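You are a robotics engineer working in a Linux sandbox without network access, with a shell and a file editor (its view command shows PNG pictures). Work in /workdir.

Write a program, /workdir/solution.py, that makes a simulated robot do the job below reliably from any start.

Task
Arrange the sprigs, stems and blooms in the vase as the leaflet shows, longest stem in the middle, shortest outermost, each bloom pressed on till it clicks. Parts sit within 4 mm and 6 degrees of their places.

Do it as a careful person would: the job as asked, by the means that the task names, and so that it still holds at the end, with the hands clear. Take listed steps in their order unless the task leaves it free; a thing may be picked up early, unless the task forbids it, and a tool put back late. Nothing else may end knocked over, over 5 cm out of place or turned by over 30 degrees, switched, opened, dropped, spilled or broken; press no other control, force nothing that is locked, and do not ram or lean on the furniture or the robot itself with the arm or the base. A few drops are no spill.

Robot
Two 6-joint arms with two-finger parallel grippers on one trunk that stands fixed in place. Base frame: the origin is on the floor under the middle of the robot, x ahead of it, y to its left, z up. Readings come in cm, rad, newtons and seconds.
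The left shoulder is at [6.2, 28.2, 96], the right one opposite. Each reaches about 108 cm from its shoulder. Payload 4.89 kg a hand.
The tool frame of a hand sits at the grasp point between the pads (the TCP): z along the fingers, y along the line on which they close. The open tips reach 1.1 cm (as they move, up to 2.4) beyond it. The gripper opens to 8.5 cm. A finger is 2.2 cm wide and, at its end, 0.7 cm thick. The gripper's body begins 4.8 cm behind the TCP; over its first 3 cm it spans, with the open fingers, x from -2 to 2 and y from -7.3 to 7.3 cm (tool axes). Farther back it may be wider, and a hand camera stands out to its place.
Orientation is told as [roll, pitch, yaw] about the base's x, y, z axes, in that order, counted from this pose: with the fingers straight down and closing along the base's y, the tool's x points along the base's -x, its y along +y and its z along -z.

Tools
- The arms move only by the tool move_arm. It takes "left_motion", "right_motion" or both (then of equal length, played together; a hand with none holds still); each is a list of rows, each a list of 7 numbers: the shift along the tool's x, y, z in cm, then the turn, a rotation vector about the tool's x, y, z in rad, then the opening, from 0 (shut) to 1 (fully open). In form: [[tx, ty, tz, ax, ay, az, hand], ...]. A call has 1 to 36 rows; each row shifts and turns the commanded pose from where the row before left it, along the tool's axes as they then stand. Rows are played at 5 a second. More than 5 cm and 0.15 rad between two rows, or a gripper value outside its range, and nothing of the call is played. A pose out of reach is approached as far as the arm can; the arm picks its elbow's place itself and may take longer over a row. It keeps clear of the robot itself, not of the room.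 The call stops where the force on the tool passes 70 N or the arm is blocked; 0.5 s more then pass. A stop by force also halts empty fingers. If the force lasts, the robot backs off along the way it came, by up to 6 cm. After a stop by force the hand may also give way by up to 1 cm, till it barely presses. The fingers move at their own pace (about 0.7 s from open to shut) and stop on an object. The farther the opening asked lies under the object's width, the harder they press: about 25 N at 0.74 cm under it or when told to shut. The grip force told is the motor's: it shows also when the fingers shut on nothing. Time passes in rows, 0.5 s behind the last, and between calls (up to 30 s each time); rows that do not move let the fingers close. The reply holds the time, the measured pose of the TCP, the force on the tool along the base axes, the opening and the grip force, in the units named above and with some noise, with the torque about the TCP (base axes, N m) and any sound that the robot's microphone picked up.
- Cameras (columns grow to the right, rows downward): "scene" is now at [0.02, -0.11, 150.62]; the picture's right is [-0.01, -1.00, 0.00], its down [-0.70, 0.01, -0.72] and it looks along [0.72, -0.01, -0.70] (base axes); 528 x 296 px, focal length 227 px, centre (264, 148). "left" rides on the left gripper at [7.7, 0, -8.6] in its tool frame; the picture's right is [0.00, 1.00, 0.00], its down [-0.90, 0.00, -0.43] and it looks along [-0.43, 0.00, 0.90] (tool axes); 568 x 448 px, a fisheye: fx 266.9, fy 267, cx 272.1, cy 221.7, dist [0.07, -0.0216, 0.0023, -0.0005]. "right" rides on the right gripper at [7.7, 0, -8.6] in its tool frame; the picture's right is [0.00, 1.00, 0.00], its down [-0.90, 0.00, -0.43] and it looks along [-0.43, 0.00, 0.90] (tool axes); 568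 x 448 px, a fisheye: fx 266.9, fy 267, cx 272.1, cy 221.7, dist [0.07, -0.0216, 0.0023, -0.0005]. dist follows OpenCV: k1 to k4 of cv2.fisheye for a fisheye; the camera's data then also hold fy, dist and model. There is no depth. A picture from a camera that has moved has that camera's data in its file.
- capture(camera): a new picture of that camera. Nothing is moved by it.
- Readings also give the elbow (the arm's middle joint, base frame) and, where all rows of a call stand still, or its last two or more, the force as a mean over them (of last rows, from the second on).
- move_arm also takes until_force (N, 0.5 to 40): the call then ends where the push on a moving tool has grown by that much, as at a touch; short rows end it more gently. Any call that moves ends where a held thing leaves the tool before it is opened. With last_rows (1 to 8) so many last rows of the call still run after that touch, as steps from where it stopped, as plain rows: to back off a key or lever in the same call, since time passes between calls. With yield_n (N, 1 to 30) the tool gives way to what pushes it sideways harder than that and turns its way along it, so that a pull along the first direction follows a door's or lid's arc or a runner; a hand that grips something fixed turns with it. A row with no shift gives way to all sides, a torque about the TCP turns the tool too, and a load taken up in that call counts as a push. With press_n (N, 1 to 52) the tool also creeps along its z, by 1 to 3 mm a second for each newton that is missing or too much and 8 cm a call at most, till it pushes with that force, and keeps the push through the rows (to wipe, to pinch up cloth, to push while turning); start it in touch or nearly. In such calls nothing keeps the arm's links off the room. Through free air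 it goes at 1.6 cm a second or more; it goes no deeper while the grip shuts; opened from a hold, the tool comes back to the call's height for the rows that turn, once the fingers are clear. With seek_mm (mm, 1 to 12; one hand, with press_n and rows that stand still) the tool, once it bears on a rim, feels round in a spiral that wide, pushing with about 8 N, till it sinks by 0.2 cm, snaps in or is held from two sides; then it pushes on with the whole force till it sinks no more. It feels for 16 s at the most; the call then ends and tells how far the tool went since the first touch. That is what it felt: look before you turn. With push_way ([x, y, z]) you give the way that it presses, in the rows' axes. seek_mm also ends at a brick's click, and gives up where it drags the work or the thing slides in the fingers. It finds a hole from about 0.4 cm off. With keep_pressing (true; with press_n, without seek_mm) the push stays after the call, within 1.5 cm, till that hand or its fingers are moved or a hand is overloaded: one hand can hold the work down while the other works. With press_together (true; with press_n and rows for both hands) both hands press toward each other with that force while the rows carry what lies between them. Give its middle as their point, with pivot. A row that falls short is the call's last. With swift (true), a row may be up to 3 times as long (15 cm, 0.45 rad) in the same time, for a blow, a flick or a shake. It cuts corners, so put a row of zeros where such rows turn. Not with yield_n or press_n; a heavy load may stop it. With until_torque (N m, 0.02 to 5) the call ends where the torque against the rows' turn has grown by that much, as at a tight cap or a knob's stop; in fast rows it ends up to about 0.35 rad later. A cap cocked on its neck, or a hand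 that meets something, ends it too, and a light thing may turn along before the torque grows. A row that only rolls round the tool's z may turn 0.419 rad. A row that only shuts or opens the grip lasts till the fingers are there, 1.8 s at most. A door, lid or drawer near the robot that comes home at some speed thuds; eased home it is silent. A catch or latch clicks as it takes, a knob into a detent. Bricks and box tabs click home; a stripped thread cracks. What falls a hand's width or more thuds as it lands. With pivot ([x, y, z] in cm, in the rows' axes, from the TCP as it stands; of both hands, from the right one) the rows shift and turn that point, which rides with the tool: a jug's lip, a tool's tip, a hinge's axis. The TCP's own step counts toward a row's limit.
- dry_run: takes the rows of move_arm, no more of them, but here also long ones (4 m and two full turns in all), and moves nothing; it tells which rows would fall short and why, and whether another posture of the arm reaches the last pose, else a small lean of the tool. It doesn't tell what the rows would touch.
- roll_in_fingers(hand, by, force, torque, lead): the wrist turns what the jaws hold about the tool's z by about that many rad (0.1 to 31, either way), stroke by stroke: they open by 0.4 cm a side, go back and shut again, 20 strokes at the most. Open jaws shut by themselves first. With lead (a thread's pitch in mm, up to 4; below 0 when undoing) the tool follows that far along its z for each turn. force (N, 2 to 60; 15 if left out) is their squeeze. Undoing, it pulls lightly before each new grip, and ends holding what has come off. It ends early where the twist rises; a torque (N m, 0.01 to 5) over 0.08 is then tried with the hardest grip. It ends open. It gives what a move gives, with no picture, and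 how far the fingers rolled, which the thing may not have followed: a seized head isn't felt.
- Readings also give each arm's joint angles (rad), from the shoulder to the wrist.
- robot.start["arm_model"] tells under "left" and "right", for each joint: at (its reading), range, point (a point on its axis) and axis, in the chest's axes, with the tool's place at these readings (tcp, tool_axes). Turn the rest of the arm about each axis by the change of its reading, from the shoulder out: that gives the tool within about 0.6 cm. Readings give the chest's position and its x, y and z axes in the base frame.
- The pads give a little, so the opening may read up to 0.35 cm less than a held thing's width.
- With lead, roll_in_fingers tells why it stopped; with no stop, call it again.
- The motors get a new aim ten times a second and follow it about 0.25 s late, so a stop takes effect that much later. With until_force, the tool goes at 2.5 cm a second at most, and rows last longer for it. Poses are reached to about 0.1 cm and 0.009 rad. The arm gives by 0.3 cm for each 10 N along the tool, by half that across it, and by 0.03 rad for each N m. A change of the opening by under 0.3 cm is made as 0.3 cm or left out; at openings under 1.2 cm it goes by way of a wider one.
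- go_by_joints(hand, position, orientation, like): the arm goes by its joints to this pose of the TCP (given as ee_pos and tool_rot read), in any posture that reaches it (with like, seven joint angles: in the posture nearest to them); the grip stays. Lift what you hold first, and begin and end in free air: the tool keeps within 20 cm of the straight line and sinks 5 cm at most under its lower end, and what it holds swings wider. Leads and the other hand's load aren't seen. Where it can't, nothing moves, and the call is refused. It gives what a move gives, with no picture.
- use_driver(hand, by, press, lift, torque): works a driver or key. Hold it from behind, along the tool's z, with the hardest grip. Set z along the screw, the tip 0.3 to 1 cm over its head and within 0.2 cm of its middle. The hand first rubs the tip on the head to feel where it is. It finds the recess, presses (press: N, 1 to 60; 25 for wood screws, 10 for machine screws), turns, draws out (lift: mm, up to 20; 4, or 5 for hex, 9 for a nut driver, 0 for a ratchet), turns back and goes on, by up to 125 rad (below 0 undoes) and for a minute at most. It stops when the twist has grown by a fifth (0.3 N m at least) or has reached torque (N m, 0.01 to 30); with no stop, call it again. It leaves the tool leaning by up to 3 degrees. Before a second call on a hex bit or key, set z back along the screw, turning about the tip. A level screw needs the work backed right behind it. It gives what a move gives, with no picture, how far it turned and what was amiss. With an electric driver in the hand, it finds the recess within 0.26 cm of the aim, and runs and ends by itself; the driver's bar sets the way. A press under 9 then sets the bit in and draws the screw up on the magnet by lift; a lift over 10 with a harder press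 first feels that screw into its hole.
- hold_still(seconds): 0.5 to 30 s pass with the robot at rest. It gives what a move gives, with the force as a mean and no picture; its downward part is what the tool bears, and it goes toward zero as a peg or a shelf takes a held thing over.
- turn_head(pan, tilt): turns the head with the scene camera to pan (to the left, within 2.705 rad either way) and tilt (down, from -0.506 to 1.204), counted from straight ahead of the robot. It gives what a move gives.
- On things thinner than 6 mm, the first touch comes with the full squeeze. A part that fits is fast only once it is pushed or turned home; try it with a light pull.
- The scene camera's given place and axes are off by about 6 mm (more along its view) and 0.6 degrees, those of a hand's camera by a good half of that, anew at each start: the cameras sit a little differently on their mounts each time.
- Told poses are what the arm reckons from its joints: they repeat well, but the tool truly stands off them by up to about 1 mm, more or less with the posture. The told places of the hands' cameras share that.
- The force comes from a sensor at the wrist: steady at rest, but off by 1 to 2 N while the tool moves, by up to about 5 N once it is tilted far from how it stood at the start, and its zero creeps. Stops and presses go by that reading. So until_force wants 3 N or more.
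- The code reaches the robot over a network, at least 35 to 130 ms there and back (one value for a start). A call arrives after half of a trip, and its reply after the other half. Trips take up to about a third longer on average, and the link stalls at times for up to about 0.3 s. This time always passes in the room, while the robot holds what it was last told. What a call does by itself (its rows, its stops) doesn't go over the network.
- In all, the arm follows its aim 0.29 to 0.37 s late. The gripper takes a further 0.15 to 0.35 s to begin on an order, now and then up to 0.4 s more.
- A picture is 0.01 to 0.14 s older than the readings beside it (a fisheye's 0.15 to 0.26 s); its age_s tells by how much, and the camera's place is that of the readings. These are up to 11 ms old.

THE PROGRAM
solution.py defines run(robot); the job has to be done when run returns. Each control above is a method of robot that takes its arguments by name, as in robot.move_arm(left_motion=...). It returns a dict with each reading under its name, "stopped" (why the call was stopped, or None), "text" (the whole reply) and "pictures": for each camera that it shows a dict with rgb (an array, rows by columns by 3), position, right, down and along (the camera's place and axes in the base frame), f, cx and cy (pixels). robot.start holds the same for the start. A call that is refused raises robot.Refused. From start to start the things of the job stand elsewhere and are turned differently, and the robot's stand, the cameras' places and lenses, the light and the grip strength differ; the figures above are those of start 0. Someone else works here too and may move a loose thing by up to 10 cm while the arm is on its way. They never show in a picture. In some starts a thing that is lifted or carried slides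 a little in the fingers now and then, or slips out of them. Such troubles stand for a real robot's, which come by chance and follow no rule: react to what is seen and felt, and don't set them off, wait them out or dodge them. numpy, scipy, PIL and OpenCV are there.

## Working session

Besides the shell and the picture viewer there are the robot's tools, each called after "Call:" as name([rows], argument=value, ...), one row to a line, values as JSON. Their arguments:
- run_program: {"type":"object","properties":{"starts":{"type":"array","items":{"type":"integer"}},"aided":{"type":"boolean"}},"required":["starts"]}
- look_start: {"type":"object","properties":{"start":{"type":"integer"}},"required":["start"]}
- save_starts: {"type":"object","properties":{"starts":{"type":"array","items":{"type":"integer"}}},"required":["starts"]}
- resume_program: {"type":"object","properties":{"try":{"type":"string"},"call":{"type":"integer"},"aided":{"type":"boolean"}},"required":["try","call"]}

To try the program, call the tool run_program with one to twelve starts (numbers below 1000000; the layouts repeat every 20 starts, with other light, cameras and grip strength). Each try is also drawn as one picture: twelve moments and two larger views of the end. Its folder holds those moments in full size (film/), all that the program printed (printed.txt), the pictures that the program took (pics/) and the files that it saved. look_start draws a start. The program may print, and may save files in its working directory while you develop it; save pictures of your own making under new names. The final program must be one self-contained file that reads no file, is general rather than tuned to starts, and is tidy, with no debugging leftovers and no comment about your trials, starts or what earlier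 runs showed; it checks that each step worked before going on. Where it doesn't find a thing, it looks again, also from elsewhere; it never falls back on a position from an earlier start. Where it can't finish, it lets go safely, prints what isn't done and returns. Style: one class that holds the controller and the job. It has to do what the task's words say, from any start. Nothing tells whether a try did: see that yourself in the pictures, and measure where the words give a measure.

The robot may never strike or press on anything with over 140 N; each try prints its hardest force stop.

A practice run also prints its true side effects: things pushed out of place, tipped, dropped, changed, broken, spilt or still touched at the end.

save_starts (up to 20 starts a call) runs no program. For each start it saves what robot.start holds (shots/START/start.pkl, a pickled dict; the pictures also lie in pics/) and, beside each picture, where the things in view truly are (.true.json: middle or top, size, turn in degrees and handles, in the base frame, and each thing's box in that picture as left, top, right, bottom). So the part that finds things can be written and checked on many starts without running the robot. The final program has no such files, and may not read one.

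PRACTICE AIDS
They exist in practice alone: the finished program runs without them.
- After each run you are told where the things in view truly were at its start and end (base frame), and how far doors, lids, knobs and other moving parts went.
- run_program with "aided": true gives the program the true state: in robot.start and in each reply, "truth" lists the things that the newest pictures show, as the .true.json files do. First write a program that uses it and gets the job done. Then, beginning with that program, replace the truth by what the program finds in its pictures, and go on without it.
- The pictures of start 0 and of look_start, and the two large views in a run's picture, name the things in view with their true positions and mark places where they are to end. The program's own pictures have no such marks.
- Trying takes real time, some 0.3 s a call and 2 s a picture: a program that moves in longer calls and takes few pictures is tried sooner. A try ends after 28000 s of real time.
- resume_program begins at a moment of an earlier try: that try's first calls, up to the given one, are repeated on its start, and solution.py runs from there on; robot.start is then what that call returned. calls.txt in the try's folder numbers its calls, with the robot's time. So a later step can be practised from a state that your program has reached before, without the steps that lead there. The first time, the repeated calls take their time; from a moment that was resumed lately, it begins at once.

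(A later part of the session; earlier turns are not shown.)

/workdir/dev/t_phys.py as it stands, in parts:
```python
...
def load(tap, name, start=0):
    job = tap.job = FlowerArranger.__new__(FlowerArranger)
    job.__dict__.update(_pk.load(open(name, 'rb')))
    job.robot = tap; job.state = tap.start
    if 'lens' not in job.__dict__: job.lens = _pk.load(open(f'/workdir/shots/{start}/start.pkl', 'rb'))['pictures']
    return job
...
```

```bash
cd /workdir && sed -n 1,300p src/80_job.py
```

```text
    # ---------------------------------------------------------------- picking and handing over

    def fingers_on(self, hand, part):
        """Whether a hand's shut fingers stand as far apart as a part is wide."""
        return (3.9 if part.kind == "bloom" else 0.17) < self.gap(hand) < self.width(part) + 0.45 + part.by_leaves

    def holds(self, hand):
        """Whether a hand still has its part. One that has slipped out is noted as lost."""
        part = self.held[hand]
        if part and not self.fingers_on(hand, part):
            log('   LOST', part.name, self.gap(hand))
            self.release(hand)
        return self.held[hand] is not None

    def frame_held(self, hand):
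        return self.tool(hand) @ self.held[hand].in_hand

    def close_on(self, hand, part, tool):
        """Moves the open hand to a pose, or down to what lies just under it, and shuts it. Tells if it has the part."""
        self.slide(hand, tool, 1.0, until_force=7)
        if norm((self.tool(hand) - tool)[:3, 3]) < 0.6:
            if self.from_fixtures(self.arm_balls(hand, self.joints(hand), load=False))[0] < 0.25:
                self.slide(hand, shifted(self.tool(hand), -0.5 * UP), 0.06, until_force=TOUCH_FORCE)
            self.set_gap(hand, 0)
            if self.fingers_on(hand, part):
                return True
            self.set_gap(hand, self.width(part) + JAW_PLAY)
        self.withdraw(hand)
        return False

    def take_hold(self, hand, part, frame):
        """Takes note of a part that the fingers have shut on and so brought into their middle."""
        in_hand, flat = np.linalg.inv(self.tool(hand)) @ frame, np.array([1.0, 0.0, 1.0])
        if part.kind == "bloom":
            part.in_hand = shifted(in_hand, -on_axis(in_hand, CUP_MIDDLE)[1] * LEFT)
        else:
            part.in_hand = line_frame(in_hand[:3, 3] * flat, unit(in_hand[:3, 2] * flat))
        self.held[hand] = part

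    def withdraw(self, hand):
        self.slide(hand, self.backed(self.tool(hand), APPROACH), 1.2)

    def release(self, hand):
        """Opens a hand, well clear of the leaves if there is room. Its part's place is unknown afterwards."""
        part, gap = self.held[hand], self.width(self.held[hand]) + JAW_PLAY / 2
        for wider in (1.9, 2.6, 3.3, 4.0) * (part.kind == "sprig"):
            stages = [(self.backed(self.tool(hand)[None], back), wider, 0.3, 0) for back in (0, 2.5, APPROACH)]
            if np.isfinite(self.stage_costs(hand, part, stages)[0]):
                gap = max(gap, wider)
        self.set_gap(hand, gap)
        part.last_seen = on_axis(self.frame_held(hand), part.length / 2)
        self.held[hand] = part.in_hand = None

    def pick(self, part):
        """Picks up a part, or a like one that lies better. Gives the hand that has it, or None."""
        alike = [other for other in self.loose() if other.name == part.name and other.frame is not None]
        alike.sort(key=lambda other: -on_axis(other.frame, other.length)[2])
        for other in alike:
            part.frame, other.frame = other.frame, part.frame
            cost, hand, tool = self.plan_pick(part)
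            log('PLAN', part.name, part.frame[:3, 3], part.frame[:3, 2], cost, hand, tool[:3, 3], tool[:3, 2])
            if np.isfinite(cost):
                break
            part.frame, other.frame = other.frame, part.frame
        else:
            return None
        self.set_gap(hand, self.width(part) + JAW_PLAY)
        if not self.bring_to(hand, self.backed(tool, APPROACH)) or self.forget_moved([self.take(hand)], [part]):
            return None
        frame = part.frame
        self.forget(part)
        if not self.close_on(hand, part, tool):
            return None
        self.take_hold(hand, part, frame)
        self.slide(hand, shifted(self.tool(hand), LIFT * UP), 1.2)
        return hand

    def hand_over(self, giver):
        """Passes a part to the other hand, in a grip with which that hand can put it."""
        part, taker = self.held[giver], OTHER[giver]
        relative, costs = self.takings(part, part.in_hand, part.grips, part.put_costs[taker])
        place = self.meeting_place(giver, part, relative, costs) if len(costs) else None
        if place is None or not self.bring(giver, place):
            return False
        frame = self.frame_held(giver)
        points = on_axis(frame, np.linspace(0, STALK if part.kind == "sprig" else part.length, 8))
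        views = self.look(taker, points, 2, (-10, 15, 40, 65), (15, 21), axis=frame[:3, 2])
        frame = self.measure_held(views, giver)
        log('   hand-over', self.frame_held(giver)[:3, 2:].T.ravel(), None if frame is None else frame[:3, 2:].T.ravel())
        if frame is not None:
            part.in_hand = np.linalg.inv(self.tool(giver)) @ frame
            relative, costs = self.takings(part, part.in_hand, part.grips, part.put_costs[taker])
        if not self.holds(giver) or not len(costs):
            return False
        opened, tools = self.width(part) + JAW_PLAY, self.tool(giver) @ relative
        stages = [(self.backed(tools, back), opened, 1, 2) for back in (0, APPROACH)]
        costs = costs + self.stage_costs(taker, part, stages)
        live = np.isfinite(costs)
        arms = self.arm_balls(taker, self.inverse(taker, tools[live])), self.arm_balls(giver, self.joints(giver))
        costs[live] += np.where(self.links_apart(*arms) > MARGIN, 0, np.inf)
        tool = tools[costs.argmin()]
        waiting = self.inverse(taker, self.backed(tool, APPROACH))[0]
        self.set_gap(taker, opened)
        if not np.isfinite(costs.min()) or not self.travel({taker: waiting}):
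            return False
        if not self.close_on(taker, part, tool):
            tried = np.linalg.inv(tool) @ self.frame_held(giver)
            part.put_costs[taker] += 3 * (norm((part.grips - tried)[:, :3, 3]) < 1)
            return False
        self.take_hold(taker, part, self.frame_held(giver))
        self.held[giver] = None
        self.set_gap(giver, opened)
        self.withdraw(giver)
        self.set_gap(giver, IDLE_GAP)
        return True

    # ---------------------------------------------------------------- getting parts out of tight spots

    def lay_down(self, hand):
        """Lays a held part on a free spot of the table from which it can be picked up again."""
        part, count, uniform = self.held[hand], 6000, self.random.uniform
        awry = 1.5 * uniform(-1, 1, count) ** 7
        tilts = self.random.choice(RESTS[part.kind], count) + awry
        frames = pose(turn(np.outer(uniform(0, 2 * np.pi, count), UP)) @ turn(np.outer(tilts, LEFT)),
                      uniform([62, -35, 0], [100, 45, 0], (count, 3)))
        balls = self.part_balls(part, frames)
        frames[:, 2, 3] = self.table + 0.45 - (balls[..., 2] - balls[..., 3]).min(1)
        balls[..., 2] = self.table + BOARD_TOP / 2
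        room = np.minimum(self.leeway(balls), self.over_table(balls).min(1))
        costs = 6 * np.abs(awry) - 0.5 * np.minimum(room, 5) + 0.05 * balls[..., 0].max(1)
        frames, costs = frames[room > 1.5], costs[room > 1.5]
        tools = self.around(frames[:, None], part.in_hand[None])
        stages = [(shifted(tools, rise * UP), self.width(part) + JAW_PLAY, 0.1, 0.4) for rise in (0, LIFT)]
        costs = costs[:, None] + self.stage_costs(hand, part, stages)
        options = []
        for index in cheapest(costs.min(1), 8):
            laid = changed(part, frame=shifted(frames[index], -0.3 * UP), by_leaves=False)
            options.append((costs[index].min() + min(self.plan_pick(laid)[0], 12), tools[index, costs[index].argmin()]))
        log('LAY', np.isfinite(costs.min(1)).sum(), [(round(o[0], 1), o[1][:2, 3]) for o in options])
        for _, tool in sorted(options, key=lambda option: option[0]):
            if self.holds(hand) and self.bring_to(hand, shifted(tool, LIFT * UP)):
                self.slide(hand, shifted(tool, -UP), 0.5, until_force=4)
                break
        if self.held[hand]:
            self.release(hand)
            self.withdraw(hand)

    def plan_shove(self, rod):
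        """The cost, the hand, and the tool's first pose and way that best push a lying rod lengthwise into the open."""
        count, uniform = 8000, self.random.uniform
        from_top, facing = self.random.integers(2, size=count), self.random.choice([-1, 1], (count, 1))
        rears, fronts = (on_axis(rod.frame, rod.length * ends) for ends in (from_top, 1 - from_top))
        along, far = unit((fronts - rears) * [1, 1, 0]), uniform(4, 16, (count, 1))
        leans = 0.8 * uniform(-1, 1, (count, 3)) ** 3 * [1, 1, 0]
        axes = turn(leans) @ np.stack([facing * np.cross(UP, along), facing * along, 0 * along - UP], -1)
        asides = uniform(-1.2, 1.2, count) + uniform(-0.2, 0.2, (2, count))
        first, last = (pose(axes, rears + gone * along - 0.1 * UP)
                       @ pose(position=-np.c_[aside, 0.7 * facing, np.full(count, self.tip_reach(0))])
                       for gone, aside in zip((-0.6, far), asides))
        ways = (last - first)[:, :3, 3] * [1, 1, 0]

        def leeway(starts, gone):
            points = starts[:, None] + gone[..., None] * along[:, None]
            return self.leeway(np.insert(points, 3, 0.0, -1), [rod])

        room = np.maximum(leeway(rears, far + 2), leeway(fronts, far - 2))
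        costs = 2 * np.maximum(3 - room, 0) + 12 * np.maximum(-leeway(fronts, far * np.linspace(0, 1, 12)), 0)
        costs += 2 * np.maximum(3 - self.over_table(fronts + ways), 0) + 0.1 * norm(ways)
        costs += (asides ** 4).mean(0) + 3 * norm(leans) + uniform(0, 1, count)
        stages = [(shifted(first, share * ways + rise * UP), 0.0, -0.1, 0.0)
                  for share, rise in ((0, 0), (0, APPROACH), (0.15, 0), (0.4, 0), (0.7, 0), (1, 0), (1, APPROACH))]
        cost, hand, best = self.best_hand(rod, stages, costs)
        log('SHOVE', hand, cost, 'top', from_top[best], 'aside', asides[:, best[0]], leans[best], ways[best], room[best])
        return cost, hand, first[best], ways[best]

    def shove(self, rod):
        """Pushes a lying rod lengthwise with the tips of the shut fingers, just over what it lies on."""
        cost, hand, tool, way = self.plan_shove(rod)
        self.set_gap(hand, 0)
        if np.isfinite(cost) and self.bring_to(hand, shifted(tool, APPROACH * UP)):
            self.slide(hand, shifted(tool, 1.3 * UP), 1.0, until_force=5)
            self.slide(hand, shifted(tool, -0.5 * UP), 0.06, until_force=TOUCH_FORCE)
            if self.tool(hand)[2, 3] < tool[2, 3] + 0.25:
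                rows = self.straight(hand, shifted(self.tool(hand), way), 0.5)
                self.play({hand: self.rows(hand, shifted(rows, 0.12 * UP))}, until_force=6)
                rod.frame = shifted(rod.frame, way)
            self.slide(hand, shifted(self.tool(hand), APPROACH * UP), 1.2)

    def make_room(self, rod, by_leaves):
        """Moves a rod to where the fingers can get at it: by its leaves if they can take these, else by a push."""
        rod.by_leaves = by_leaves
        if by_leaves and (hand := self.pick(rod)):
            self.lay_down(hand)
        rod.by_leaves = False
        if rod.frame is not None and abs(rod.frame[2, 2]) < 0.35:
            self.shove(rod)

    # ---------------------------------------------------------------- putting

    def hover(self, hand, mouth, avoided=()):
        """Brings a held part over a mouth, with the tool turned away from the avoided poses if it can."""
        part = self.held[hand]
        tools, costs = (array[0] for array in self.put_costs(hand, part, part.in_hand[None], mouth, 48))
        joints = self.inverse(hand, shifted(tools, HOVER * UP))
        costs += 0.1 * np.nan_to_num(np.abs(joints - self.joints(hand)).max(1))
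        for tool in avoided:
            costs += 3 * (turn_between(tools, tool) < 0.7)
        log('HOVER', hand, costs.min())
        return bool(np.isfinite(costs.min())) and self.bring(hand, joints[costs.argmin()])

    def foot_points(self, hand):
        """The points of a held part that a camera has to see to measure its foot."""
        top = {"sprig": STALK, "stem": 6.0, "bloom": 1.0}[self.held[hand].kind]
        return on_axis(self.frame_held(hand), np.linspace(0, top, 5))

    def measure_foot(self, views, hand):
        """Finds exactly how the foot of a held part lies in the hand. Tells whether the views show it."""
        part, expected = self.held[hand], self.frame_held(hand)
        if part.kind == "bloom":
            frame = self.measure_bloom(views, part.name, expected, neck_needed=True)
        else:
            frame = self.align_rod(views, expected, (0.3, 6.0), [(0.0, 1)], 0.0, hand)
        log('AIM', len(views), 'expected', expected[:3, 2:].T.ravel(), 'seen', None if frame is None else frame[:3, 2:].T.ravel())
        if frame is not None:
            part.in_hand = np.linalg.inv(self.tool(hand)) @ frame
        return frame is not None

    def measure_stem(self, views, stem, bare):
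        """Finds how a placed stem stands, following it up from its hole. Tells whether the views show it."""
        top, place = stem.length - PIN, self.place_of(stem)
        views = self.screened(views, [part for part in self.parts if part.hole != stem.hole and part.kind != "sprig"])
        frame = self.align_rod(views, place, (HOLE_DEPTH + 0.3, top - 0.3), [], reaches=[(0.45, 0.3 + LEAN * top)])
        if frame is not None:
            ends, needed = ([(top, -1)], top) if bare else ([], None)
            frame = self.align_rod(views, frame, (top - 5.6, top - 0.3), ends, needed, reaches=[0.5])
        log('   stem', None if frame is None else (frame[:3, 2], on_axis(frame, stem.length) - on_axis(self.place_of(stem), stem.length), on_axis(frame, 4) - on_axis(place, 4)))
        if frame is None or angle(frame[:3, 2], UP) > 1.6 * LEAN or norm(on_axis(frame - place, HOLE_DEPTH)[:2]) > 0.6:
            return False
        stem.frame = frame
        return True

    def aim(self, hand, foot=True, place=True):
        """Measures the foot of a held part, its place, or both in the same views. Tells whether that worked."""
        part, views = self.held[hand], []
        stem = self.stem_of(part) if part.kind == "bloom" else None
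        marks = np.outer([-3, -2, -1], UP) if stem else 0.6 * np.array([AHEAD, -AHEAD, LEFT, -LEFT])
        points = np.vstack([carry(self.mouth_of(part), marks)] * place + [self.foot_points(hand)] * foot)
        for _ in range(2):
            views += self.look(OTHER[hand], points, 2, (-8, 5, 18) if stem else (20, 32, 45), (12, 16, 21),
                               axis=UP, without=[stem], apart=1.1, beside=views)
            if not self.holds(hand) or len(views) < 2:
                break
            if foot and not self.measure_foot(views, hand):
                continue
            if not place or (self.measure_stem(views, stem, True) if stem else self.refine_vase(views, part.hole)):
                return True
        return False

    def aim_apart(self, hand, avoided):
        """Measures a held part in the open, then its place, and brings it back there. Tells whether that worked."""
        log('APART')
        x, y, _ = self.vase[:3, 3]
        aside = pose(position=[min(x, 76), y + (12 if hand == "left" else -12), self.table + 27])
        if not (self.holds(hand) and self.hover(hand, aside) and self.aim(hand, place=False)):
            return False
        if not self.aim(hand, foot=False):
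            self.follow_vase()
            return False
        return self.hover(hand, self.mouth_of(self.held[hand]), avoided)

    def lined_up(self, hand, frame):
        """The tool's pose that gives the held part a frame's foot and axis with the least turn."""
        now = self.frame_held(hand)
        goal = pose(swing(now[:3, 2], frame[:3, 2]) @ now[:3, :3], frame[:3, 3])
        return goal @ np.linalg.inv(self.held[hand].in_hand)

    def height_over(self, hand, mouth):
        return (self.frame_held(hand) - mouth)[:3, 3] @ mouth[:3, 2]

    def move_to_height(self, hand, mouth, height, step, **options):
        """Moves a held part along a mouth's axis till its foot is so high over it. Tells whether the way was free."""
        goal = shifted(self.tool(hand), (height - self.height_over(hand, mouth)) * mouth[:3, 2])
        return self.slide(hand, goal, step, **options)

    def enter(self, hand):
        """Lowers a part into its hole or onto its pin, feeling round if it meets the rim. Tells whether it is in."""
        part = self.held[hand]
        if part.kind == "bloom":
            stem = self.stem_of(part)
            mouth = stem.frame @ pose(position=stem.length * UP)
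            spacing, step, deepest, force = 0.13, 0.08, 1.15, TOUCH_FORCE
        else:
            mouth = self.mouth_of(part)
            spacing, step, deepest, force = 0.2, 0.15, 0.9, ROD_FORCE
        tool, axis = self.lined_up(hand, mouth), mouth[:3, 2]
        _, cost = self.put_costs(hand, part, part.in_hand[None], tool @ part.in_hand, 1)
        if angle(self.frame_held(hand)[:3, 2], axis) > 0.25 or not np.isfinite(cost.min()):
            return False
        self.park(OTHER[hand])
        if not self.holds(hand) or not self.slide(hand, shifted(tool, HOVER * axis), 0.7):
```

```bash
cd /workdir && sed -n 300,550p src/80_job.py
```

```text
        if not self.holds(hand) or not self.slide(hand, shifted(tool, HOVER * axis), 0.7):
            return False
        offsets = np.vstack([np.zeros(3), turn(np.outer([0, 3, 1, 4, 2, 5], np.pi / 3 * UP))[:, :, 0]]) * spacing
        for offset in offsets:
            if not self.settle(hand, shifted(tool, offset + 0.35 * axis), part.in_hand[:3, 3]):
                break
            free = self.move_to_height(hand, mouth, -deepest, step, until_force=force)
            depth = -self.height_over(hand, mouth)
            log('   ENTER', offset, free, round(depth, 2))
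            if not self.holds(hand):
                return False
            if part.kind == "bloom" and not free and depth > 0.33:
                return True
            if part.kind != "bloom" and depth > 0.5:
                self.move_to_height(hand, mouth, -STROKES[part.kind], 0.3, until_force=force)
                if self.height_over(hand, mouth) < -1.6:
                    return True
            self.move_to_height(hand, mouth, 0.35, 0.4)
            if depth > 0.5:
                break
        self.slide(hand, shifted(self.tool(hand), HOVER * axis), 0.7)
        return False

    def press(self, hand):
        """Sets the stem upright under the held bloom and presses the bloom on."""
        stem = self.stem_of(self.held[hand]).frame
        upright = pose(swing(stem[:3, 2], UP) @ stem[:3, :3], stem[:3, 3])
        self.slide(hand, upright @ np.linalg.inv(stem) @ self.tool(hand), 0.2, rest=1)
        self.slide(hand, shifted(self.tool(hand), -1.6 * UP), 0.1, until_force=PRESS_FORCE)

    def push_home(self, bloom):
        """Pushes a bloom that sits on its pin home with the tips of the shut fingers, and listens for its click."""
        for views in self.look_round(on_axis(bloom.frame, CUP_MIDDLE)[None], (30, 50), (16, 21), [bloom]):
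            frame = self.measure_bloom(views, bloom.name, bloom.frame)
            if frame is not None:
                break
        else:
            return
        slants = np.radians([-50, -35, -20, 0, 20, 35, 50])
        axes = turn(np.outer(slants, LEFT)) * [-1, 1, -1]
        corners = self.tip_reach(0) * UP + 0.9 * np.outer(np.sign(slants), AHEAD)
        grips = pose(axes, corners - (bloom.length - CUP_MIDDLE) * axes[:, :, 2])
        tools = self.around(pose(position=on_axis(frame, CUP_MIDDLE)), grips)
        cost, hand, best = self.best_hand(bloom, [(shifted(tools, rise * UP), 0.0, 0.1, 1.0) for rise in (-1, 3)],
                                          np.abs(slants)[:, None])
        log('PUSH', hand, cost, slants[best[0]], frame[:3, 2:].T.ravel())
        self.set_gap(hand, 0)
        self.clicked = False
        if np.isfinite(cost) and self.bring_to(hand, shifted(tools[best], 3 * UP)):
            self.slide(hand, shifted(tools[best], 0.6 * UP), 0.5, until_force=5)
            self.slide(hand, shifted(self.tool(hand), -3.4 * UP), 0.1, until_force=PUSH_FORCE)
            self.slide(hand, shifted(self.tool(hand), 4 * UP), 0.6)
        bloom.clicked = self.clicked
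        self.set_gap(hand, IDLE_GAP)

    def finish(self, hand):
        """Presses a bloom home, lets go of the part, and checks that it stays in its place."""
        part, self.clicked = self.held[hand], False
        if part.kind == "bloom":
            self.press(hand)
        self.release(hand)
        self.withdraw(hand)
        part.placed, part.clicked, part.frame = True, self.clicked, self.place_of(part)
        share = self.agreement([self.take(hand)], part, part.frame, LEAN)
        self.set_gap(hand, IDLE_GAP)
        log('   FINISH', part.name, self.clicked, share)
        if not share > 0.8:
            self.inspect([part])
        if part.placed and part.kind == "bloom":
            self.perfect(part)

    def deliver(self, hand):
        """Brings a held part to its place, by way of the other hand if need be."""
        avoided, failed_hand_overs = [], 0
        for _ in range(9):
            if not self.holds(hand) or failed_hand_overs == 4:
                break
            if not self.hover(hand, self.mouth_of(self.held[hand]), avoided):
                if self.holds(hand) and self.hand_over(hand):
                    hand, avoided = OTHER[hand], []
                else:
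                    failed_hand_overs += 1
                continue
            hovering = self.tool(hand)
            if not (self.aim(hand) or self.aim_apart(hand, avoided)):
                avoided.append(hovering)
            elif self.enter(hand):
                return self.finish(hand)
        if self.holds(hand):
            self.lay_down(hand)

    # ---------------------------------------------------------------- standing flowers upright

    def lean_of(self, bloom):
        """The level offset of a placed bloom from its place, or None if the cameras can't tell.

        The stem has little play in its hole, so a share of the offset seen there is the cameras' error.
        """
        stem = self.stem_of(bloom)
        heights = np.outer([stem.length - SOCKET + bloom.length / 2, HOLE_DEPTH / 2], UP)
        for second_look in (False, True):
            points = on_axis(self.place_of(stem), stem.length - np.arange(2, 6.5))
            for views in self.look_round(points, (0, 12, 25), (14, 19), [stem, bloom]):
                if self.measure_stem(views, stem, False):
                    at_bloom, in_hole = carry(stem.frame - self.place_of(stem), heights) * [1, 1, 0]
                    return at_bloom - 0.4 * in_hole
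            if not second_look:
                self.follow_vase()
        return None

    def plan_nudge(self, bloom, lean):
        """The hand, and its tool's last pose and way, that best push a leaning bloom back between two finger tips.

        The push ends over the stem's foot, less what earlier pushes of this kind were off.
        """
        slants = np.radians([-60, -40, -20, -3, 3, 20, 40, 60])
        axes, sides = turn(np.outer(slants, LEFT)) * [-1, 1, -1], np.sign(slants)[:, None]
        corners = self.tip_reach(NUDGE_GAP) * UP - np.outer(np.where(np.abs(slants) < 0.1, 1.0, 0.88), AHEAD) * sides
        ways = sides * axes[:, :, 0]
        grips = pose(axes, corners + np.sqrt(CUP_RADIUS ** 2 - NUDGE_GAP ** 2 / 4) * ways - 2.4 * axes[:, :, 2])
        lever = (self.stem_of(bloom).length - HOLE_DEPTH - SOCKET + bloom.length / 2) / HOLE_DEPTH
        foot = unit(lean) * max(HOLE_PLAY - (norm(lean) - HOLE_PLAY) / lever, -HOLE_PLAY)
        tools = self.around(shifted(self.place_of(bloom), foot), grips, 36)
        ways = (tools[..., :3, :3] @ ways[:, None, :, None])[..., 0]
        stages = [(shifted(tools, -back * ways), NUDGE_GAP, 0.3, 0.8) for back in (0, NUDGE_RUN)]
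        cost, hand, best = self.best_hand(bloom, stages, 3 * np.minimum(angle(ways, -unit(lean)), 0.6))
        off = sum(0.12 * side for used, way, side in bloom.misses[-6:] if used == hand and way @ ways[best] > 0.5)
        log('NUDGE', hand, cost, 'awry', angle(ways, -unit(lean))[best], ways[best], tools[best][:3, 2], foot, off)
        return (hand, shifted(tools[best], -np.clip(off, -0.3, 0.3)), ways[best]) if np.isfinite(cost) else None

    def tip(self, bloom, lean, toward):
        """Takes hold of a leaning bloom and leaves it leaning toward another side."""
        grips, awkward, _ = self.grips(bloom)
        foot, middle = self.place_of(self.stem_of(bloom))[:3, 3], on_axis(self.place_of(bloom), bloom.length / 2)
        tools = self.around(shifted(self.place_of(bloom), lean), grips)
        rotation = swing(unit(middle + lean - foot), unit(middle + 0.55 * toward - foot))
        tipping, opened = pose(rotation, foot - rotation @ foot), self.width(bloom) + JAW_PLAY
        stages = [(self.backed(poses, back), opened, 0.1, 0.7)
                  for poses in (tools, tipping @ tools) for back in (0, APPROACH)]
        cost, hand, best = self.best_hand(bloom, stages, awkward[:, None])
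        tool = tools[best]
        log('TIP', hand, cost, tool[:3, 2])
        self.set_gap(hand, opened)
        if np.isfinite(cost) and self.bring_to(hand, self.backed(tool, APPROACH)) and self.close_on(hand, bloom, tool):
            self.slide(hand, tipping @ self.tool(hand), 0.2, until_force=5)
            self.set_gap(hand, opened)
            self.withdraw(hand)
        self.set_gap(hand, IDLE_GAP)

    def nudge(self, hand, tool, way):
        """Moves two finger tips slowly along a way to a pose, and back."""
        self.set_gap(hand, NUDGE_GAP)
        start = shifted(tool, -NUDGE_RUN * way)
        if self.bring_to(hand, start) and self.settle(hand, shifted(tool, -1.2 * way)):
            self.slide(hand, tool, 0.06, rest=6, until_force=5)
            self.slide(hand, shifted(start, -way), 0.3)
        self.set_gap(hand, IDLE_GAP)

    def stand_up(self, bloom):
        """Nudges a flower that leans in its hole till it stands upright on its foot. Tells whether it was touched."""
        for pushes in range(5):
            lean = self.lean_of(bloom)
            log('LEAN', bloom.name, lean, tr(self, bloom.name), self.place_of(bloom)[:2, 3])
            bloom.upright = lean is not None and norm(lean) < UPRIGHT + 0.03 * bloom.upright
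            if bloom.upright or lean is None:
                break
            if bloom.last_push:
                bloom.misses.append((*bloom.last_push, unit(lean)))
                bloom.last_push = None
            if pushes == 4 or not (plan := self.plan_nudge(bloom, lean)):
                break
            hand, tool, way = plan
            if angle(way, -unit(lean)) > 0.6:
                self.tip(bloom, lean, -way)
            self.nudge(hand, tool, way)
            bloom.last_push = hand, way
        return pushes > 0

    def perfect(self, bloom):
        """Sees to it that a placed bloom has clicked and stands upright. Tells whether it had to be touched."""
        touched = not bloom.clicked
        for _ in range(2):
            if not bloom.clicked:
                self.push_home(bloom)
        return self.stand_up(bloom) or touched

    # ---------------------------------------------------------------- the job

    def inspect(self, parts):
        """Looks at placed parts from several sides, and takes those that aren't there for lost."""
        for second_look in (False, True):
            points = np.array([on_axis(self.place_of(part), part.length - 2.5) for part in parts])
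            *_, views = self.look_round(points, (20, 35, 50), (20, 27), self.parts)
            for part in parts: log('   INSPECT', part.name, self.agreement(views, part, self.place_of(part), LEAN))
            missing = [part for part in parts if self.agreement(views, part, self.place_of(part), LEAN) < 0.6]
            if not missing or second_look:
                break
            self.follow_vase()
        for part in missing:
            self.forget(part)

    def do_step(self, part):
        """Tries several times to bring a part to its place. Tells whether it is there."""
        failed_picks = 0
        for attempt in range(12):
            if part.placed or self.state["time"] > PATIENCE:
                break
            lost = [other for other in self.loose() if other.frame is None and other.last_seen is not None]
            if lost or part.frame is None:
                self.search([other.last_seen for other in lost[:2]])
                for other in lost:
                    other.last_seen = None
            known = part.frame is not None
            hand = self.pick(part) if failed_picks < 2 or part.kind == "bloom" else None
            failed_picks = failed_picks + known if part.frame is None and not hand else 0
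            if hand:
                self.deliver(hand)
            elif part.frame is not None and part.kind != "bloom":
                self.make_room(part, part.kind == "sprig" and attempt % 3 < 2)
            if not part.placed and part.frame is not None:
                self.forget(part)
            for hand in HANDS:
                self.set_gap(hand, IDLE_GAP)
        return part.placed

    def arrange(self):
        """Does the leaflet's steps, then goes over the whole arrangement till nothing in it needs a touch."""
        for _ in range(8):
            finished = all(self.do_step(part) for part in self.parts)
            placed = [part for part in self.parts if part.placed]
            touched = [self.perfect(part) for part in placed if part.kind == "bloom" and self.stem_of(part).placed]
            if placed:
                self.inspect(placed)
            if not finished or (not any(touched) and all(part.placed for part in placed)):
                return
        for part in self.parts:
            part.upright = False

    def run(self):
        if self.explore():
            self.arrange()
        for hand in HANDS:
            self.park(hand)
        undone = []
        for part in self.parts:
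            title = "sprig" if part.kind == "sprig" else f"{part.name} {part.kind}"
            if not part.placed:
                undone.append(title + " not in its place")
            elif part.kind == "bloom" and not (part.clicked and part.upright):
                undone.append(title + (" may lean" if part.clicked else " didn't click"))
        print("Not done: " + "; ".join(undone) if undone else "All parts are in their places.")
```

```bash
cd /workdir && cat dev/replay.py /tmp/w4.py /tmp/w5.py; ls; ls tries 2>/dev/null | tail -50; nproc
```

```text
# views rebuilt from a try's pics/ (final build: no log); the other arm is taken for parked
import sys; sys.path.insert(0,'/workdir/dev')
from off import *
import sol
def picture(f):
    p=json.load(open(f[:-3]+'json')); p={k:np.array(v) if isinstance(v,list) else v for k,v in p.items()}
    p['rgb']=cv2.imread(f)[...,::-1].copy(); return p
def settool(job,hand,T,gap=None):
    job.state=dict(job.state); job.state[hand+'_ee_pos']=T[:3,3]; job.state[hand+'_tool_rot']=Rotation.from_matrix(T[:3,:3]*[-1,1,-1]).as_euler('xyz')
    q=job.inverse(hand,T)[0]; assert np.isfinite(q).all()
    job.state[hand+'_joint angles']=np.insert(q,2,0)
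    if gap is not None: job.state[hand+'_finger_gap']=gap
def replay_job(run):
    d=f'/workdir/runs/{run}/pics/'; job=job_for(int(run.split('start')[-1]))
    job.lens={h:picture(d+f'000_{h}.png') for h in HANDS}
    job.files={int(os.path.basename(f).split('_')[0]):f for f in glob.glob(d+'*.png') if not os.path.basename(f).startswith('000')}
    return job
def replay_view(job,n):
    f=job.files[n]; hand=f.split('_')[-1][:-4]; p=picture(f)
    settool(job,hand,job.told_frame(p)@np.linalg.inv(job.mount[hand]),1.9)
    settool(job,OTHER[hand],job.forward(OTHER[hand],PARKED)[0][0],1.9)
    v=job.make_view(hand,p); v.n=n; return v
def calibrated(run):
    job=replay_job(run); ns=sorted(job.files)
    v=replay_view(job,ns[0]); s,vase=job.spot_vase(v,np.array([78,6,81.5]),24,np.arange(-8,8,.4))
    job.vase,job.table=vase,vase[2,3]-6.5
    views=[replay_view(job,n) for n in ns[1:9]]; assert job.calibrate(views)
    return job,views,ns[9:]
import sys; sys.path.insert(0,'/workdir/dev')
from replay import *
sol.log=lambda *a: print(*a) if not str(a[0]).startswith(('   bloom',)) and a[0]!='   ' else None
job,views,ns=calibrated('030_start79'); print(job.vase[:3,3],job.table)
views+=[replay_view(job,n) for n in ns[:4]]; ns=ns[4:]
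print(job.spot_boards(views),job.spot_leaflet(views))
new=[replay_view(job,n) for n in ns[:3]]; views=views[-18:]+new; ns=ns[3:]
for k in range(13):
    new=[replay_view(job,n) for n in ns[:3]]; print('=====',ns[:3]); ns=ns[3:]
    job.forget_moved(new,job.loose()); views=views[-18:]+new
    job.spot_boards(views); d=job.identify(views); print('doubt',d); print('missing',[p.name for p in job.parts if p.frame is None])
    if k==4: break
import sys; sys.path.insert(0,'/workdir/dev')
from replay import *
job,views,ns=calibrated('030_start79')
views+=[replay_view(job,n) for n in ns[:4]]; ns=ns[4:]
job.spot_boards(views),job.spot_leaflet(views)
new=[replay_view(job,n) for n in ns[:3]]; views=views[-18:]+new; ns=ns[3:]
new=[replay_view(job,n) for n in ns[:3]]; views=views[-18:]+new
sol.log=print
job.spot_rods(views)
pts=np.c_[np.arange(75,90,.5),np.full(30,54.4),np.full(30,76.5)]
ims=[]
for v in views:
    g=job.beyond(v,'green',pts); g[~job.open_to(v,pts)]=np.nan
    if np.isfinite(g).any():
        print(v.n,-g)
        c=job.pixels(v,pts[15]).astype(int); pad=cv2.copyMakeBorder(v.rgb,80,80,80,80,0); lab=cv2.copyMakeBorder(np.uint8(v.labels==0),80,80,80,80,0)
        a=pad[c[1]:c[1]+160,c[0]:c[0]+160]; b=a.copy(); b[lab[c[1]:c[1]+160,c[0]:c[0]+160]>0]=(0,0,255)
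        ims+=[cv2.resize(x,None,fx=2.5,fy=2.5,interpolation=cv2.INTER_NEAREST) for x in (a,b)]
grid(ims,4)
__pycache__
dev
pics
runs
shots
solution.py
src
start0
2
```

```bash
cd /workdir && cat dev/off.py; ls runs | tr '\n' ' '; echo; ls shots | tr '\n' ' '; ls shots/19 shots/19/pics; python3 -c "
import json;d=json.load(open('/workdir/shots/19/pics/000_scene.true.json'));print(json.dumps(d)[:3000])"
```

```text
import sys,pickle,glob,json,time,os
sys.path.insert(0,'/workdir/dev')
os.system('cat /workdir/src/*.py > /workdir/dev/sol.py')
from sol import *
import sol; sol.log=lambda *a: None
np.set_printoptions(precision=2,suppress=True,linewidth=200)
def job_for(s):
    return FlowerArranger(SimpleNamespace(start=pickle.load(open(f'/workdir/shots/{s%20}/start.pkl','rb')),Refused=RuntimeError))
def view_of(job,f,fix=True):
    c=pickle.load(open(f,'rb'))
    job.state=c['state']
    if 'picture' in c:
        if fix and c['fix']: job.lens_fix=c['fix']
        v=job.make_view(c['hand'],c['picture'])
    else: v=job.make_view(c['hand'],c)
    v.state=c['state']; v.truth=c.get('truth'); v.vase=c.get('vase'); v.file=f
    return v
def loaded(jobfile, capfile=None, start=0):
    job=FlowerArranger.__new__(FlowerArranger); job.__dict__.update(pickle.load(open(jobfile,'rb')))
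    if 'lens' not in job.__dict__: job.lens=pickle.load(open(f'/workdir/shots/{start}/start.pkl','rb'))['pictures']
    if 'leaflet' not in job.__dict__: job.leaflet=job.leaflet_box(pose(position=[130,5,74]),60)
    if capfile: job.state=pickle.load(open(capfile,'rb'))['state']
    return job
def dataset(d):
    import re
    d='/workdir/runs/'+d; job=loaded(d+'/job.pkl'); job.truth=pickle.load(open(d+'/truth.pkl','rb')); groups={}; key='calib'
    import mock
    for t in mock.truth_of(int(d.split('start')[-1])):
        if not any(u['name']==t['name'] and np.linalg.norm(np.subtract(u['centre'],t['centre']))<1 for u in job.truth): job.truth.append(t)
    for l in open(d+'/log.txt'):
        w=l.split()
        if w[0]=='SURVEY': key='survey'
        elif w[0]=='LEAFLET': key='leaflet'
        elif w[0]=='CLOSE': key=(w[1]+' '+w[2],tuple(json.loads(l[l.index('['):l.index(']')+1])))
        elif w[1]=='capture':
            v=view_of(job,f'{d}/c{int(w[0]):03d}.pkl',fix=False); groups.setdefault(key,[]).append(v)
    return job,groups
SETS=sorted(os.path.basename(d) for d in glob.glob('/workdir/runs/01[56]_*'))
def grid(ims,cols,out='/tmp/a.png'):
    ims=[np.clip(i,0,255).astype(np.uint8) for i in ims]
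    while len(ims)%cols: ims.append(0*ims[0])
    cv2.imwrite(out,np.vstack([np.hstack(ims[i:i+cols]) for i in range(0,len(ims),cols)])[...,::-1])
def true_frame(t):
    c=np.array(t['centre'],float); R=turn(np.radians(t['yaw'])*UP); n=t['name']
    L=LENGTHS['sprig' if 'sprig' in n else 'bloom' if 'bloom' in n else n.split()[0]]
    return c,L,t['tilt']
002_start1 003_start0 004_start12 005_start0 005_start12 005_start6 006_start0 007_start0 008_start0 009_start0 010_start0 011_start0 012_start0 013_start0 014_start0 015_start20 015_start25 016_start21 016_start22 016_start23 016_start26 016_start27 016_start29 016_start30 016_start33 016_start35 016_start36 016_start37 016_start39 017_start20 017_start21 017_start22 017_start23 017_start25 017_start26 018_start20 018_start21 018_start22 018_start23 018_start25 018_start26 019_start22 020_start22 021_start24 021_start28 021_start31 021_start32 021_start34 021_start38 022_start20 023_start20 024_start21 024_start23 024_start24 024_start25 024_start27 024_start28 024_start29 024_start30 024_start33 024_start34 024_start35 024_start37 025_start40 025_start42 025_start44 025_start46 025_start51 025_start52 025_start54 025_start56 025_start58 025_start59 026_start60 026_start61 026_start62 026_start63 026_start64 026_start65 026_start66 026_start67 026_start68 026_start69 027_start61 028_start61 029_start61 030_start70 030_start71 030_start72 030_start73 030_start74 030_start75 030_start76 030_start77 030_start78 030_start79 
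0 1 10 11 12 13 14 15 16 17 18 19 2 3 4 5 6 7 8 9 shots/19:
pics
start.pkl

shots/19/pics:
000_left.json
000_left.png
000_left.true.json
000_right.json
000_right.png
000_right.true.json
000_scene.json
000_scene.png
000_scene.true.json
{"time_s": 0.0, "things": [{"name": "blue and white vase", "centre": [80.2, 10.8, 77.2], "size": [20.0, 7.6, 6.5], "yaw": 147.0, "tilt": 0, "foot_top_z": [74.0, 80.5], "box": [239, 129, 276, 165]}, {"name": "short flower stem", "centre": [82.2, 45.4, 76.4], "size": [0.6, 0.5, 11.3], "yaw": -91.0, "tilt": 90, "foot_top_z": [76.1, 76.6]}, {"name": "medium flower stem", "centre": [82.5, 58.9, 76.4], "size": [0.6, 0.5, 14.3], "yaw": -91.0, "tilt": 90, "foot_top_z": [76.1, 76.6]}, {"name": "long flower stem", "centre": [82.3, 49.9, 76.4], "size": [0.6, 0.5, 17.3], "yaw": -91.0, "tilt": 90, "foot_top_z": [76.1, 76.6]}, {"name": "medium flower stem", "centre": [82.1, 41.0, 76.4], "size": [0.6, 0.5, 14.3], "yaw": -91.0, "tilt": 90, "foot_top_z": [76.1, 76.6]}, {"name": "short flower stem", "centre": [82.4, 54.4, 76.4], "size": [0.6, 0.5, 11.3], "yaw": -91.0, "tilt": 90, "foot_top_z": [76.1, 76.6]}, {"name": "leaf sprig", "centre": [78.5, -1.5, 75.6], "size": [3.5, 3.7, 10.9], "yaw": 78.0, "tilt": 89, "foot_top_z": [73.8, 77.5], "box": [272, 148, 293, 155]}, {"name": "leaf sprig", "centre": [85.1, -13.6, 80.4], "size": [3.5, 3.7, 10.9], "yaw": -155.0, "tilt": 4, "foot_top_z": [74.8, 86.0], "box": [305, 129, 312, 143]}, {"name": "leaf sprig", "centre": [85.5, -21.4, 80.3], "size": [3.5, 3.7, 10.9], "yaw": -130.0, "tilt": 3, "foot_top_z": [74.8, 85.9], "box": [321, 129, 326, 144]}, {"name": "pink bloom", "centre": [77.0, -17.5, 76.8], "size": [4.9, 4.9, 3.8], "yaw": 180.0, "tilt": 0, "foot_top_z": [74.9, 78.7], "box": [310, 149, 320, 158]}, {"name": "yellow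 bloom", "centre": [67.4, -4.0, 76.8], "size": [4.9, 4.9, 3.8], "yaw": 115.0, "tilt": 0, "foot_top_z": [74.9, 78.7], "box": [282, 162, 292, 170]}, {"name": "orange bloom", "centre": [76.6, -24.6, 76.8], "size": [4.9, 4.9, 3.8], "yaw": -29.0, "tilt": 0, "foot_top_z": [74.9, 78.7], "box": [325, 151, 335, 159]}, {"name": "purple bloom", "centre": [68.3, -25.2, 76.8], "size": [4.9, 4.9, 3.8], "yaw": -150.0, "tilt": 0, "foot_top_z": [74.9, 78.7], "box": [328, 163, 339, 172]}, {"name": "red bloom", "centre": [70.0, -13.5, 76.8], "size": [4.9, 4.9, 3.8], "yaw": 180.0, "tilt": 0, "foot_top_z": [74.9, 78.7], "box": [302, 159, 313, 168]}, {"name": "stem board", "centre": [82.3, 49.9, 75.2], "size": [24.0, 20.0, 2.5], "yaw": -91.0, "tilt": 0, "foot_top_z": [74.0, 76.5], "box": [157, 130, 214, 158]}, {"name": "bloom board", "centre": [77.5, -13.5, 75.5], "size": [24.0, 22.0, 3.1], "yaw": -90.0, "tilt": 0, "foot_top_z": [74.0, 77.1], "box": [281, 140, 333, 175]}]}
```

```bash
cd /workdir && for d in runs/0{17,18,21,24,25,26,30}_*; do echo -n "$(basename $d):$(ls $d/pics/*.png 2>/dev/null | wc -l) "; done; echo; df -h /tmp /workdir | cat; free -g; sed -n 1,105p src/40_vase.py; grep -n "def truth_of" -A12 dev/mock.py
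```

```text
017_start20:90 017_start21:34 017_start22:113 017_start23:37 017_start25:85 017_start26:72 018_start20:32 018_start21:95 018_start22:30 018_start23:65 018_start25:32 018_start26:38 021_start24:38 021_start28:143 021_start31:112 021_start32:116 021_start34:99 021_start38:118 024_start21:210 024_start23:217 024_start24:577 024_start25:154 024_start27:146 024_start28:198 024_start29:118 024_start30:167 024_start33:192 024_start34:204 024_start35:208 024_start37:156 025_start40:162 025_start42:153 025_start44:112 025_start46:118 025_start51:128 025_start52:168 025_start54:181 025_start56:156 025_start58:140 025_start59:159 026_start60:152 026_start61:96 026_start62:149 026_start63:142 026_start64:174 026_start65:151 026_start66:138 026_start67:176 026_start68:142 026_start69:181 030_start70:192 030_start71:146 030_start72:148 030_start73:138 030_start74:146 030_start75:144 030_start76:154 030_start77:192 030_start78:139 030_start79:440 
Filesystem      Size  Used Avail Use% Mounted on
/dev/vda        252G   12G   71G  14% /
/dev/vda        252G   12G   71G  14% /
               total        used        free      shared  buff/cache   available
Mem:               3           0           3           0           0           3
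Swap:              0           0           0
    # ---------------------------------------------------------------- finding the vase

    def ring_match(self, view, middle, half, cell):
        """How well each spot of a level square looks like a ringed hole, and the spots' offsets."""
        size = int(0.88 / cell)
        radius = np.hypot(*np.meshgrid(*[np.arange(-size, size + 1) * cell] * 2))
        ring = 1 - 0.8 * np.clip((0.31 - radius) / cell + 0.5, 0, 1)
        ring -= 0.6 * np.clip((0.07 - np.abs(radius - 0.58)) / cell + 0.5, 0, 1)
        blur = 0.0028 * norm(middle - view.frame[:3, 3]) / cell
        ring = cv2.GaussianBlur(ring.astype(np.float32), (0, 0), blur, borderType=cv2.BORDER_REPLICATE)
        offsets = np.arange(-int(half / cell) - size, int(half / cell) + size + 1) * cell
        x, y = np.meshgrid(offsets, offsets, indexing="ij")
        patch = self.sample(view, view.rgb[..., 0], middle + np.stack([x, y, 0 * x], -1))
        mean = cv2.blur(patch, ring.shape)
        contrast = np.sqrt(np.maximum(cv2.blur(patch * patch, ring.shape) - mean * mean, 0)) / (mean + 20)
        match = cv2.matchTemplate(patch, ring, cv2.TM_CCOEFF_NORMED)
        return match * np.minimum(contrast[size:-size, size:-size] / 0.06, 1), offsets[size:-size]

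    def spot_vase(self, view, middle, half, rises=(0.0,)):
        """The best fit of the hole pattern in a level square, or so far above it: its score and the top's pose."""
        match, offsets = self.ring_match(view, middle, half, 0.12)
        peaks = np.argwhere((match == ndimage.maximum_filter(match, 15)) & (match > 0.45))
        peaks = peaks[np.argsort(-match[tuple(peaks.T)])[:16]]
        merit = ndimage.maximum_filter(match, 3).clip(0) ** 2
        turns = turn(np.outer(np.radians(np.arange(0, 360, 1.5)), UP))
        eye, best = view.frame[:3, 3], (0.0, None)
        for rise in rises if len(peaks) else ():
            scale = (eye[2] - middle[2]) / (eye[2] - middle[2] - rise)
            patterns = (HOLES @ np.swapaxes(turns, 1, 2))[..., :2] * scale / 0.12
            centres = peaks[:, None, None] - patterns
            cells = np.rint(centres[:, :, :, None] + patterns[:, None]).astype(int).clip(0, len(match) - 1)
            scores = merit[cells[..., 0], cells[..., 1]].sum(-1)
            at = np.unravel_index(scores.argmax(), scores.shape)
            if scores[at] > best[0]:
                seeming = middle + np.r_[offsets[0] + 0.12 * centres[at], 0]
                best = scores[at], pose(turns[at[1]], eye + (seeming - eye) / scale)
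        return best

    def ring_pixels(self, view, vase, half=0.5):
        """The indices and the exact pixels of the open holes that a view shows."""
        indices, found = [], []
        places = carry(vase, HOLES)
        for index in np.flatnonzero(self.open_to(view, places + (self.vase - vase)[2, 3] * UP)):
            match, offsets = self.ring_match(view, places[index], half, 0.04)
            peak = np.array(np.unravel_index(match.argmax(), match.shape))
            if match.max() > 0.8 and 0 < peak.min() and peak.max() < len(match) - 1:
                lines = np.array([match[peak[0] - 1:peak[0] + 2, peak[1]], match[peak[0], peak[1] - 1:peak[1] + 2]])
                fine = (lines @ [0.5, 0, -0.5]) / (lines @ [1, -2, 1])
                indices.append(index)
                found.append(self.pixels(view, places[index] + np.r_[offsets[peak] + 0.04 * fine, 0]))
        return indices, np.reshape(found, (-1, 2))

    def calibrate(self, views):
        """Finds how the cameras truly sit on the hands, and the vase, from views of its holes."""
        sightings = []
        for view in views:
            score, vase = self.spot_vase(view, self.vase[:3, 3], 13, np.arange(-1.5, 1.6, 0.3))
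            if score > 2.2:
                sightings.append((view, *self.ring_pixels(view, vase)))
        sightings = [sighting for sighting in sightings if len(sighting[1]) >= 4]
        if any(sum(view.hand == hand for view, _, _ in sightings) < 3 for hand in HANDS):
            return False

        def unpack(x):
            fixes = {hand: pose(turn(fix[3:]), fix[:3]) for hand, fix in zip(HANDS, x[4:16].reshape(2, 6))}
            return self.vase @ pose(turn(x[3] * UP), x[:3]), fixes

        def misfit(x):
            vase, fixes = unpack(x)
            errors = []
            for view, indices, found in sightings:
                places = carry(vase, HOLES[indices]) + x[16:] * (0.5 if view.hand == "left" else -0.5)
                errors.append(self.pixels(changed(view, frame=view.told @ fixes[view.hand]), places) - found)
            return np.concatenate(errors).ravel()

        spread = np.r_[[5.0] * 4, ([0.4] * 3 + [0.007] * 3) * 2, [0.05] * 3]
        x = least_squares(lambda x: np.r_[misfit(x), 0.3 * x / spread], np.zeros(19), loss="soft_l1").x
        if np.median(np.abs(misfit(x))) > 0.5:
            return False
        self.vase, self.lens_fix = unpack(x)
        self.table = self.vase[2, 3] - 2 * VASE_HALF[2]
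        for view in views:
            view.frame = view.told @ self.lens_fix[view.hand]
        return True

    def find_vase(self):
        """Looks for the vase from above, and calibrates the cameras on it."""
        top = self.table + 2 * VASE_HALF[2]
        for hand, x, y in (("left", 78, 6), ("right", 74, -8), ("left", 76, 24), ("right", 76, -26), ("left", 90, 4)):
            middle = np.array([x, y, top])
            for view in self.look(hand, middle[None], 1, (70, 85), (30,)):
                score, vase = self.spot_vase(view, middle, 24, np.arange(-8, 8, 0.4))
                if score < 4.2:
                    continue
                self.vase, self.table = vase, vase[2, 3] - 2 * VASE_HALF[2]
                views = []
                for side in (hand, OTHER[hand]):
                    self.park(OTHER[side])
                    views += self.look(side, carry(vase, HOLES), 4, (50, 65, 80), (19, 24), apart=0.7)
                if self.calibrate(views):
                    return views
                self.vase, self.table = None, top - 2 * VASE_HALF[2]
            self.park(hand)
        return None

4:def truth_of(s):
5-    T={}
6-    for c in ['scene','left','right']:
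7-        for t in json.load(open(f'/workdir/shots/{s%20}/pics/000_{c}.true.json'))['things']: T[(t['name'],tuple(t['centre']))]=t
8-    return list(T.values())
9-class Mock:
10-    Refused=RuntimeError
11-    def __init__(s, n, cls):
12-        s.start=pickle.load(open(f'/workdir/shots/{n%20}/start.pkl','rb')); s.start['truth']=truth_of(n); s.cls=cls
13-        s.state={k:v for k,v in s.start.items() if k not in('pictures','truth')}; s.rows=0
14-    def move_arm(s, **kw):
15-        st=dict(s.state); n=0
16-        for h in ('left','right'):
```

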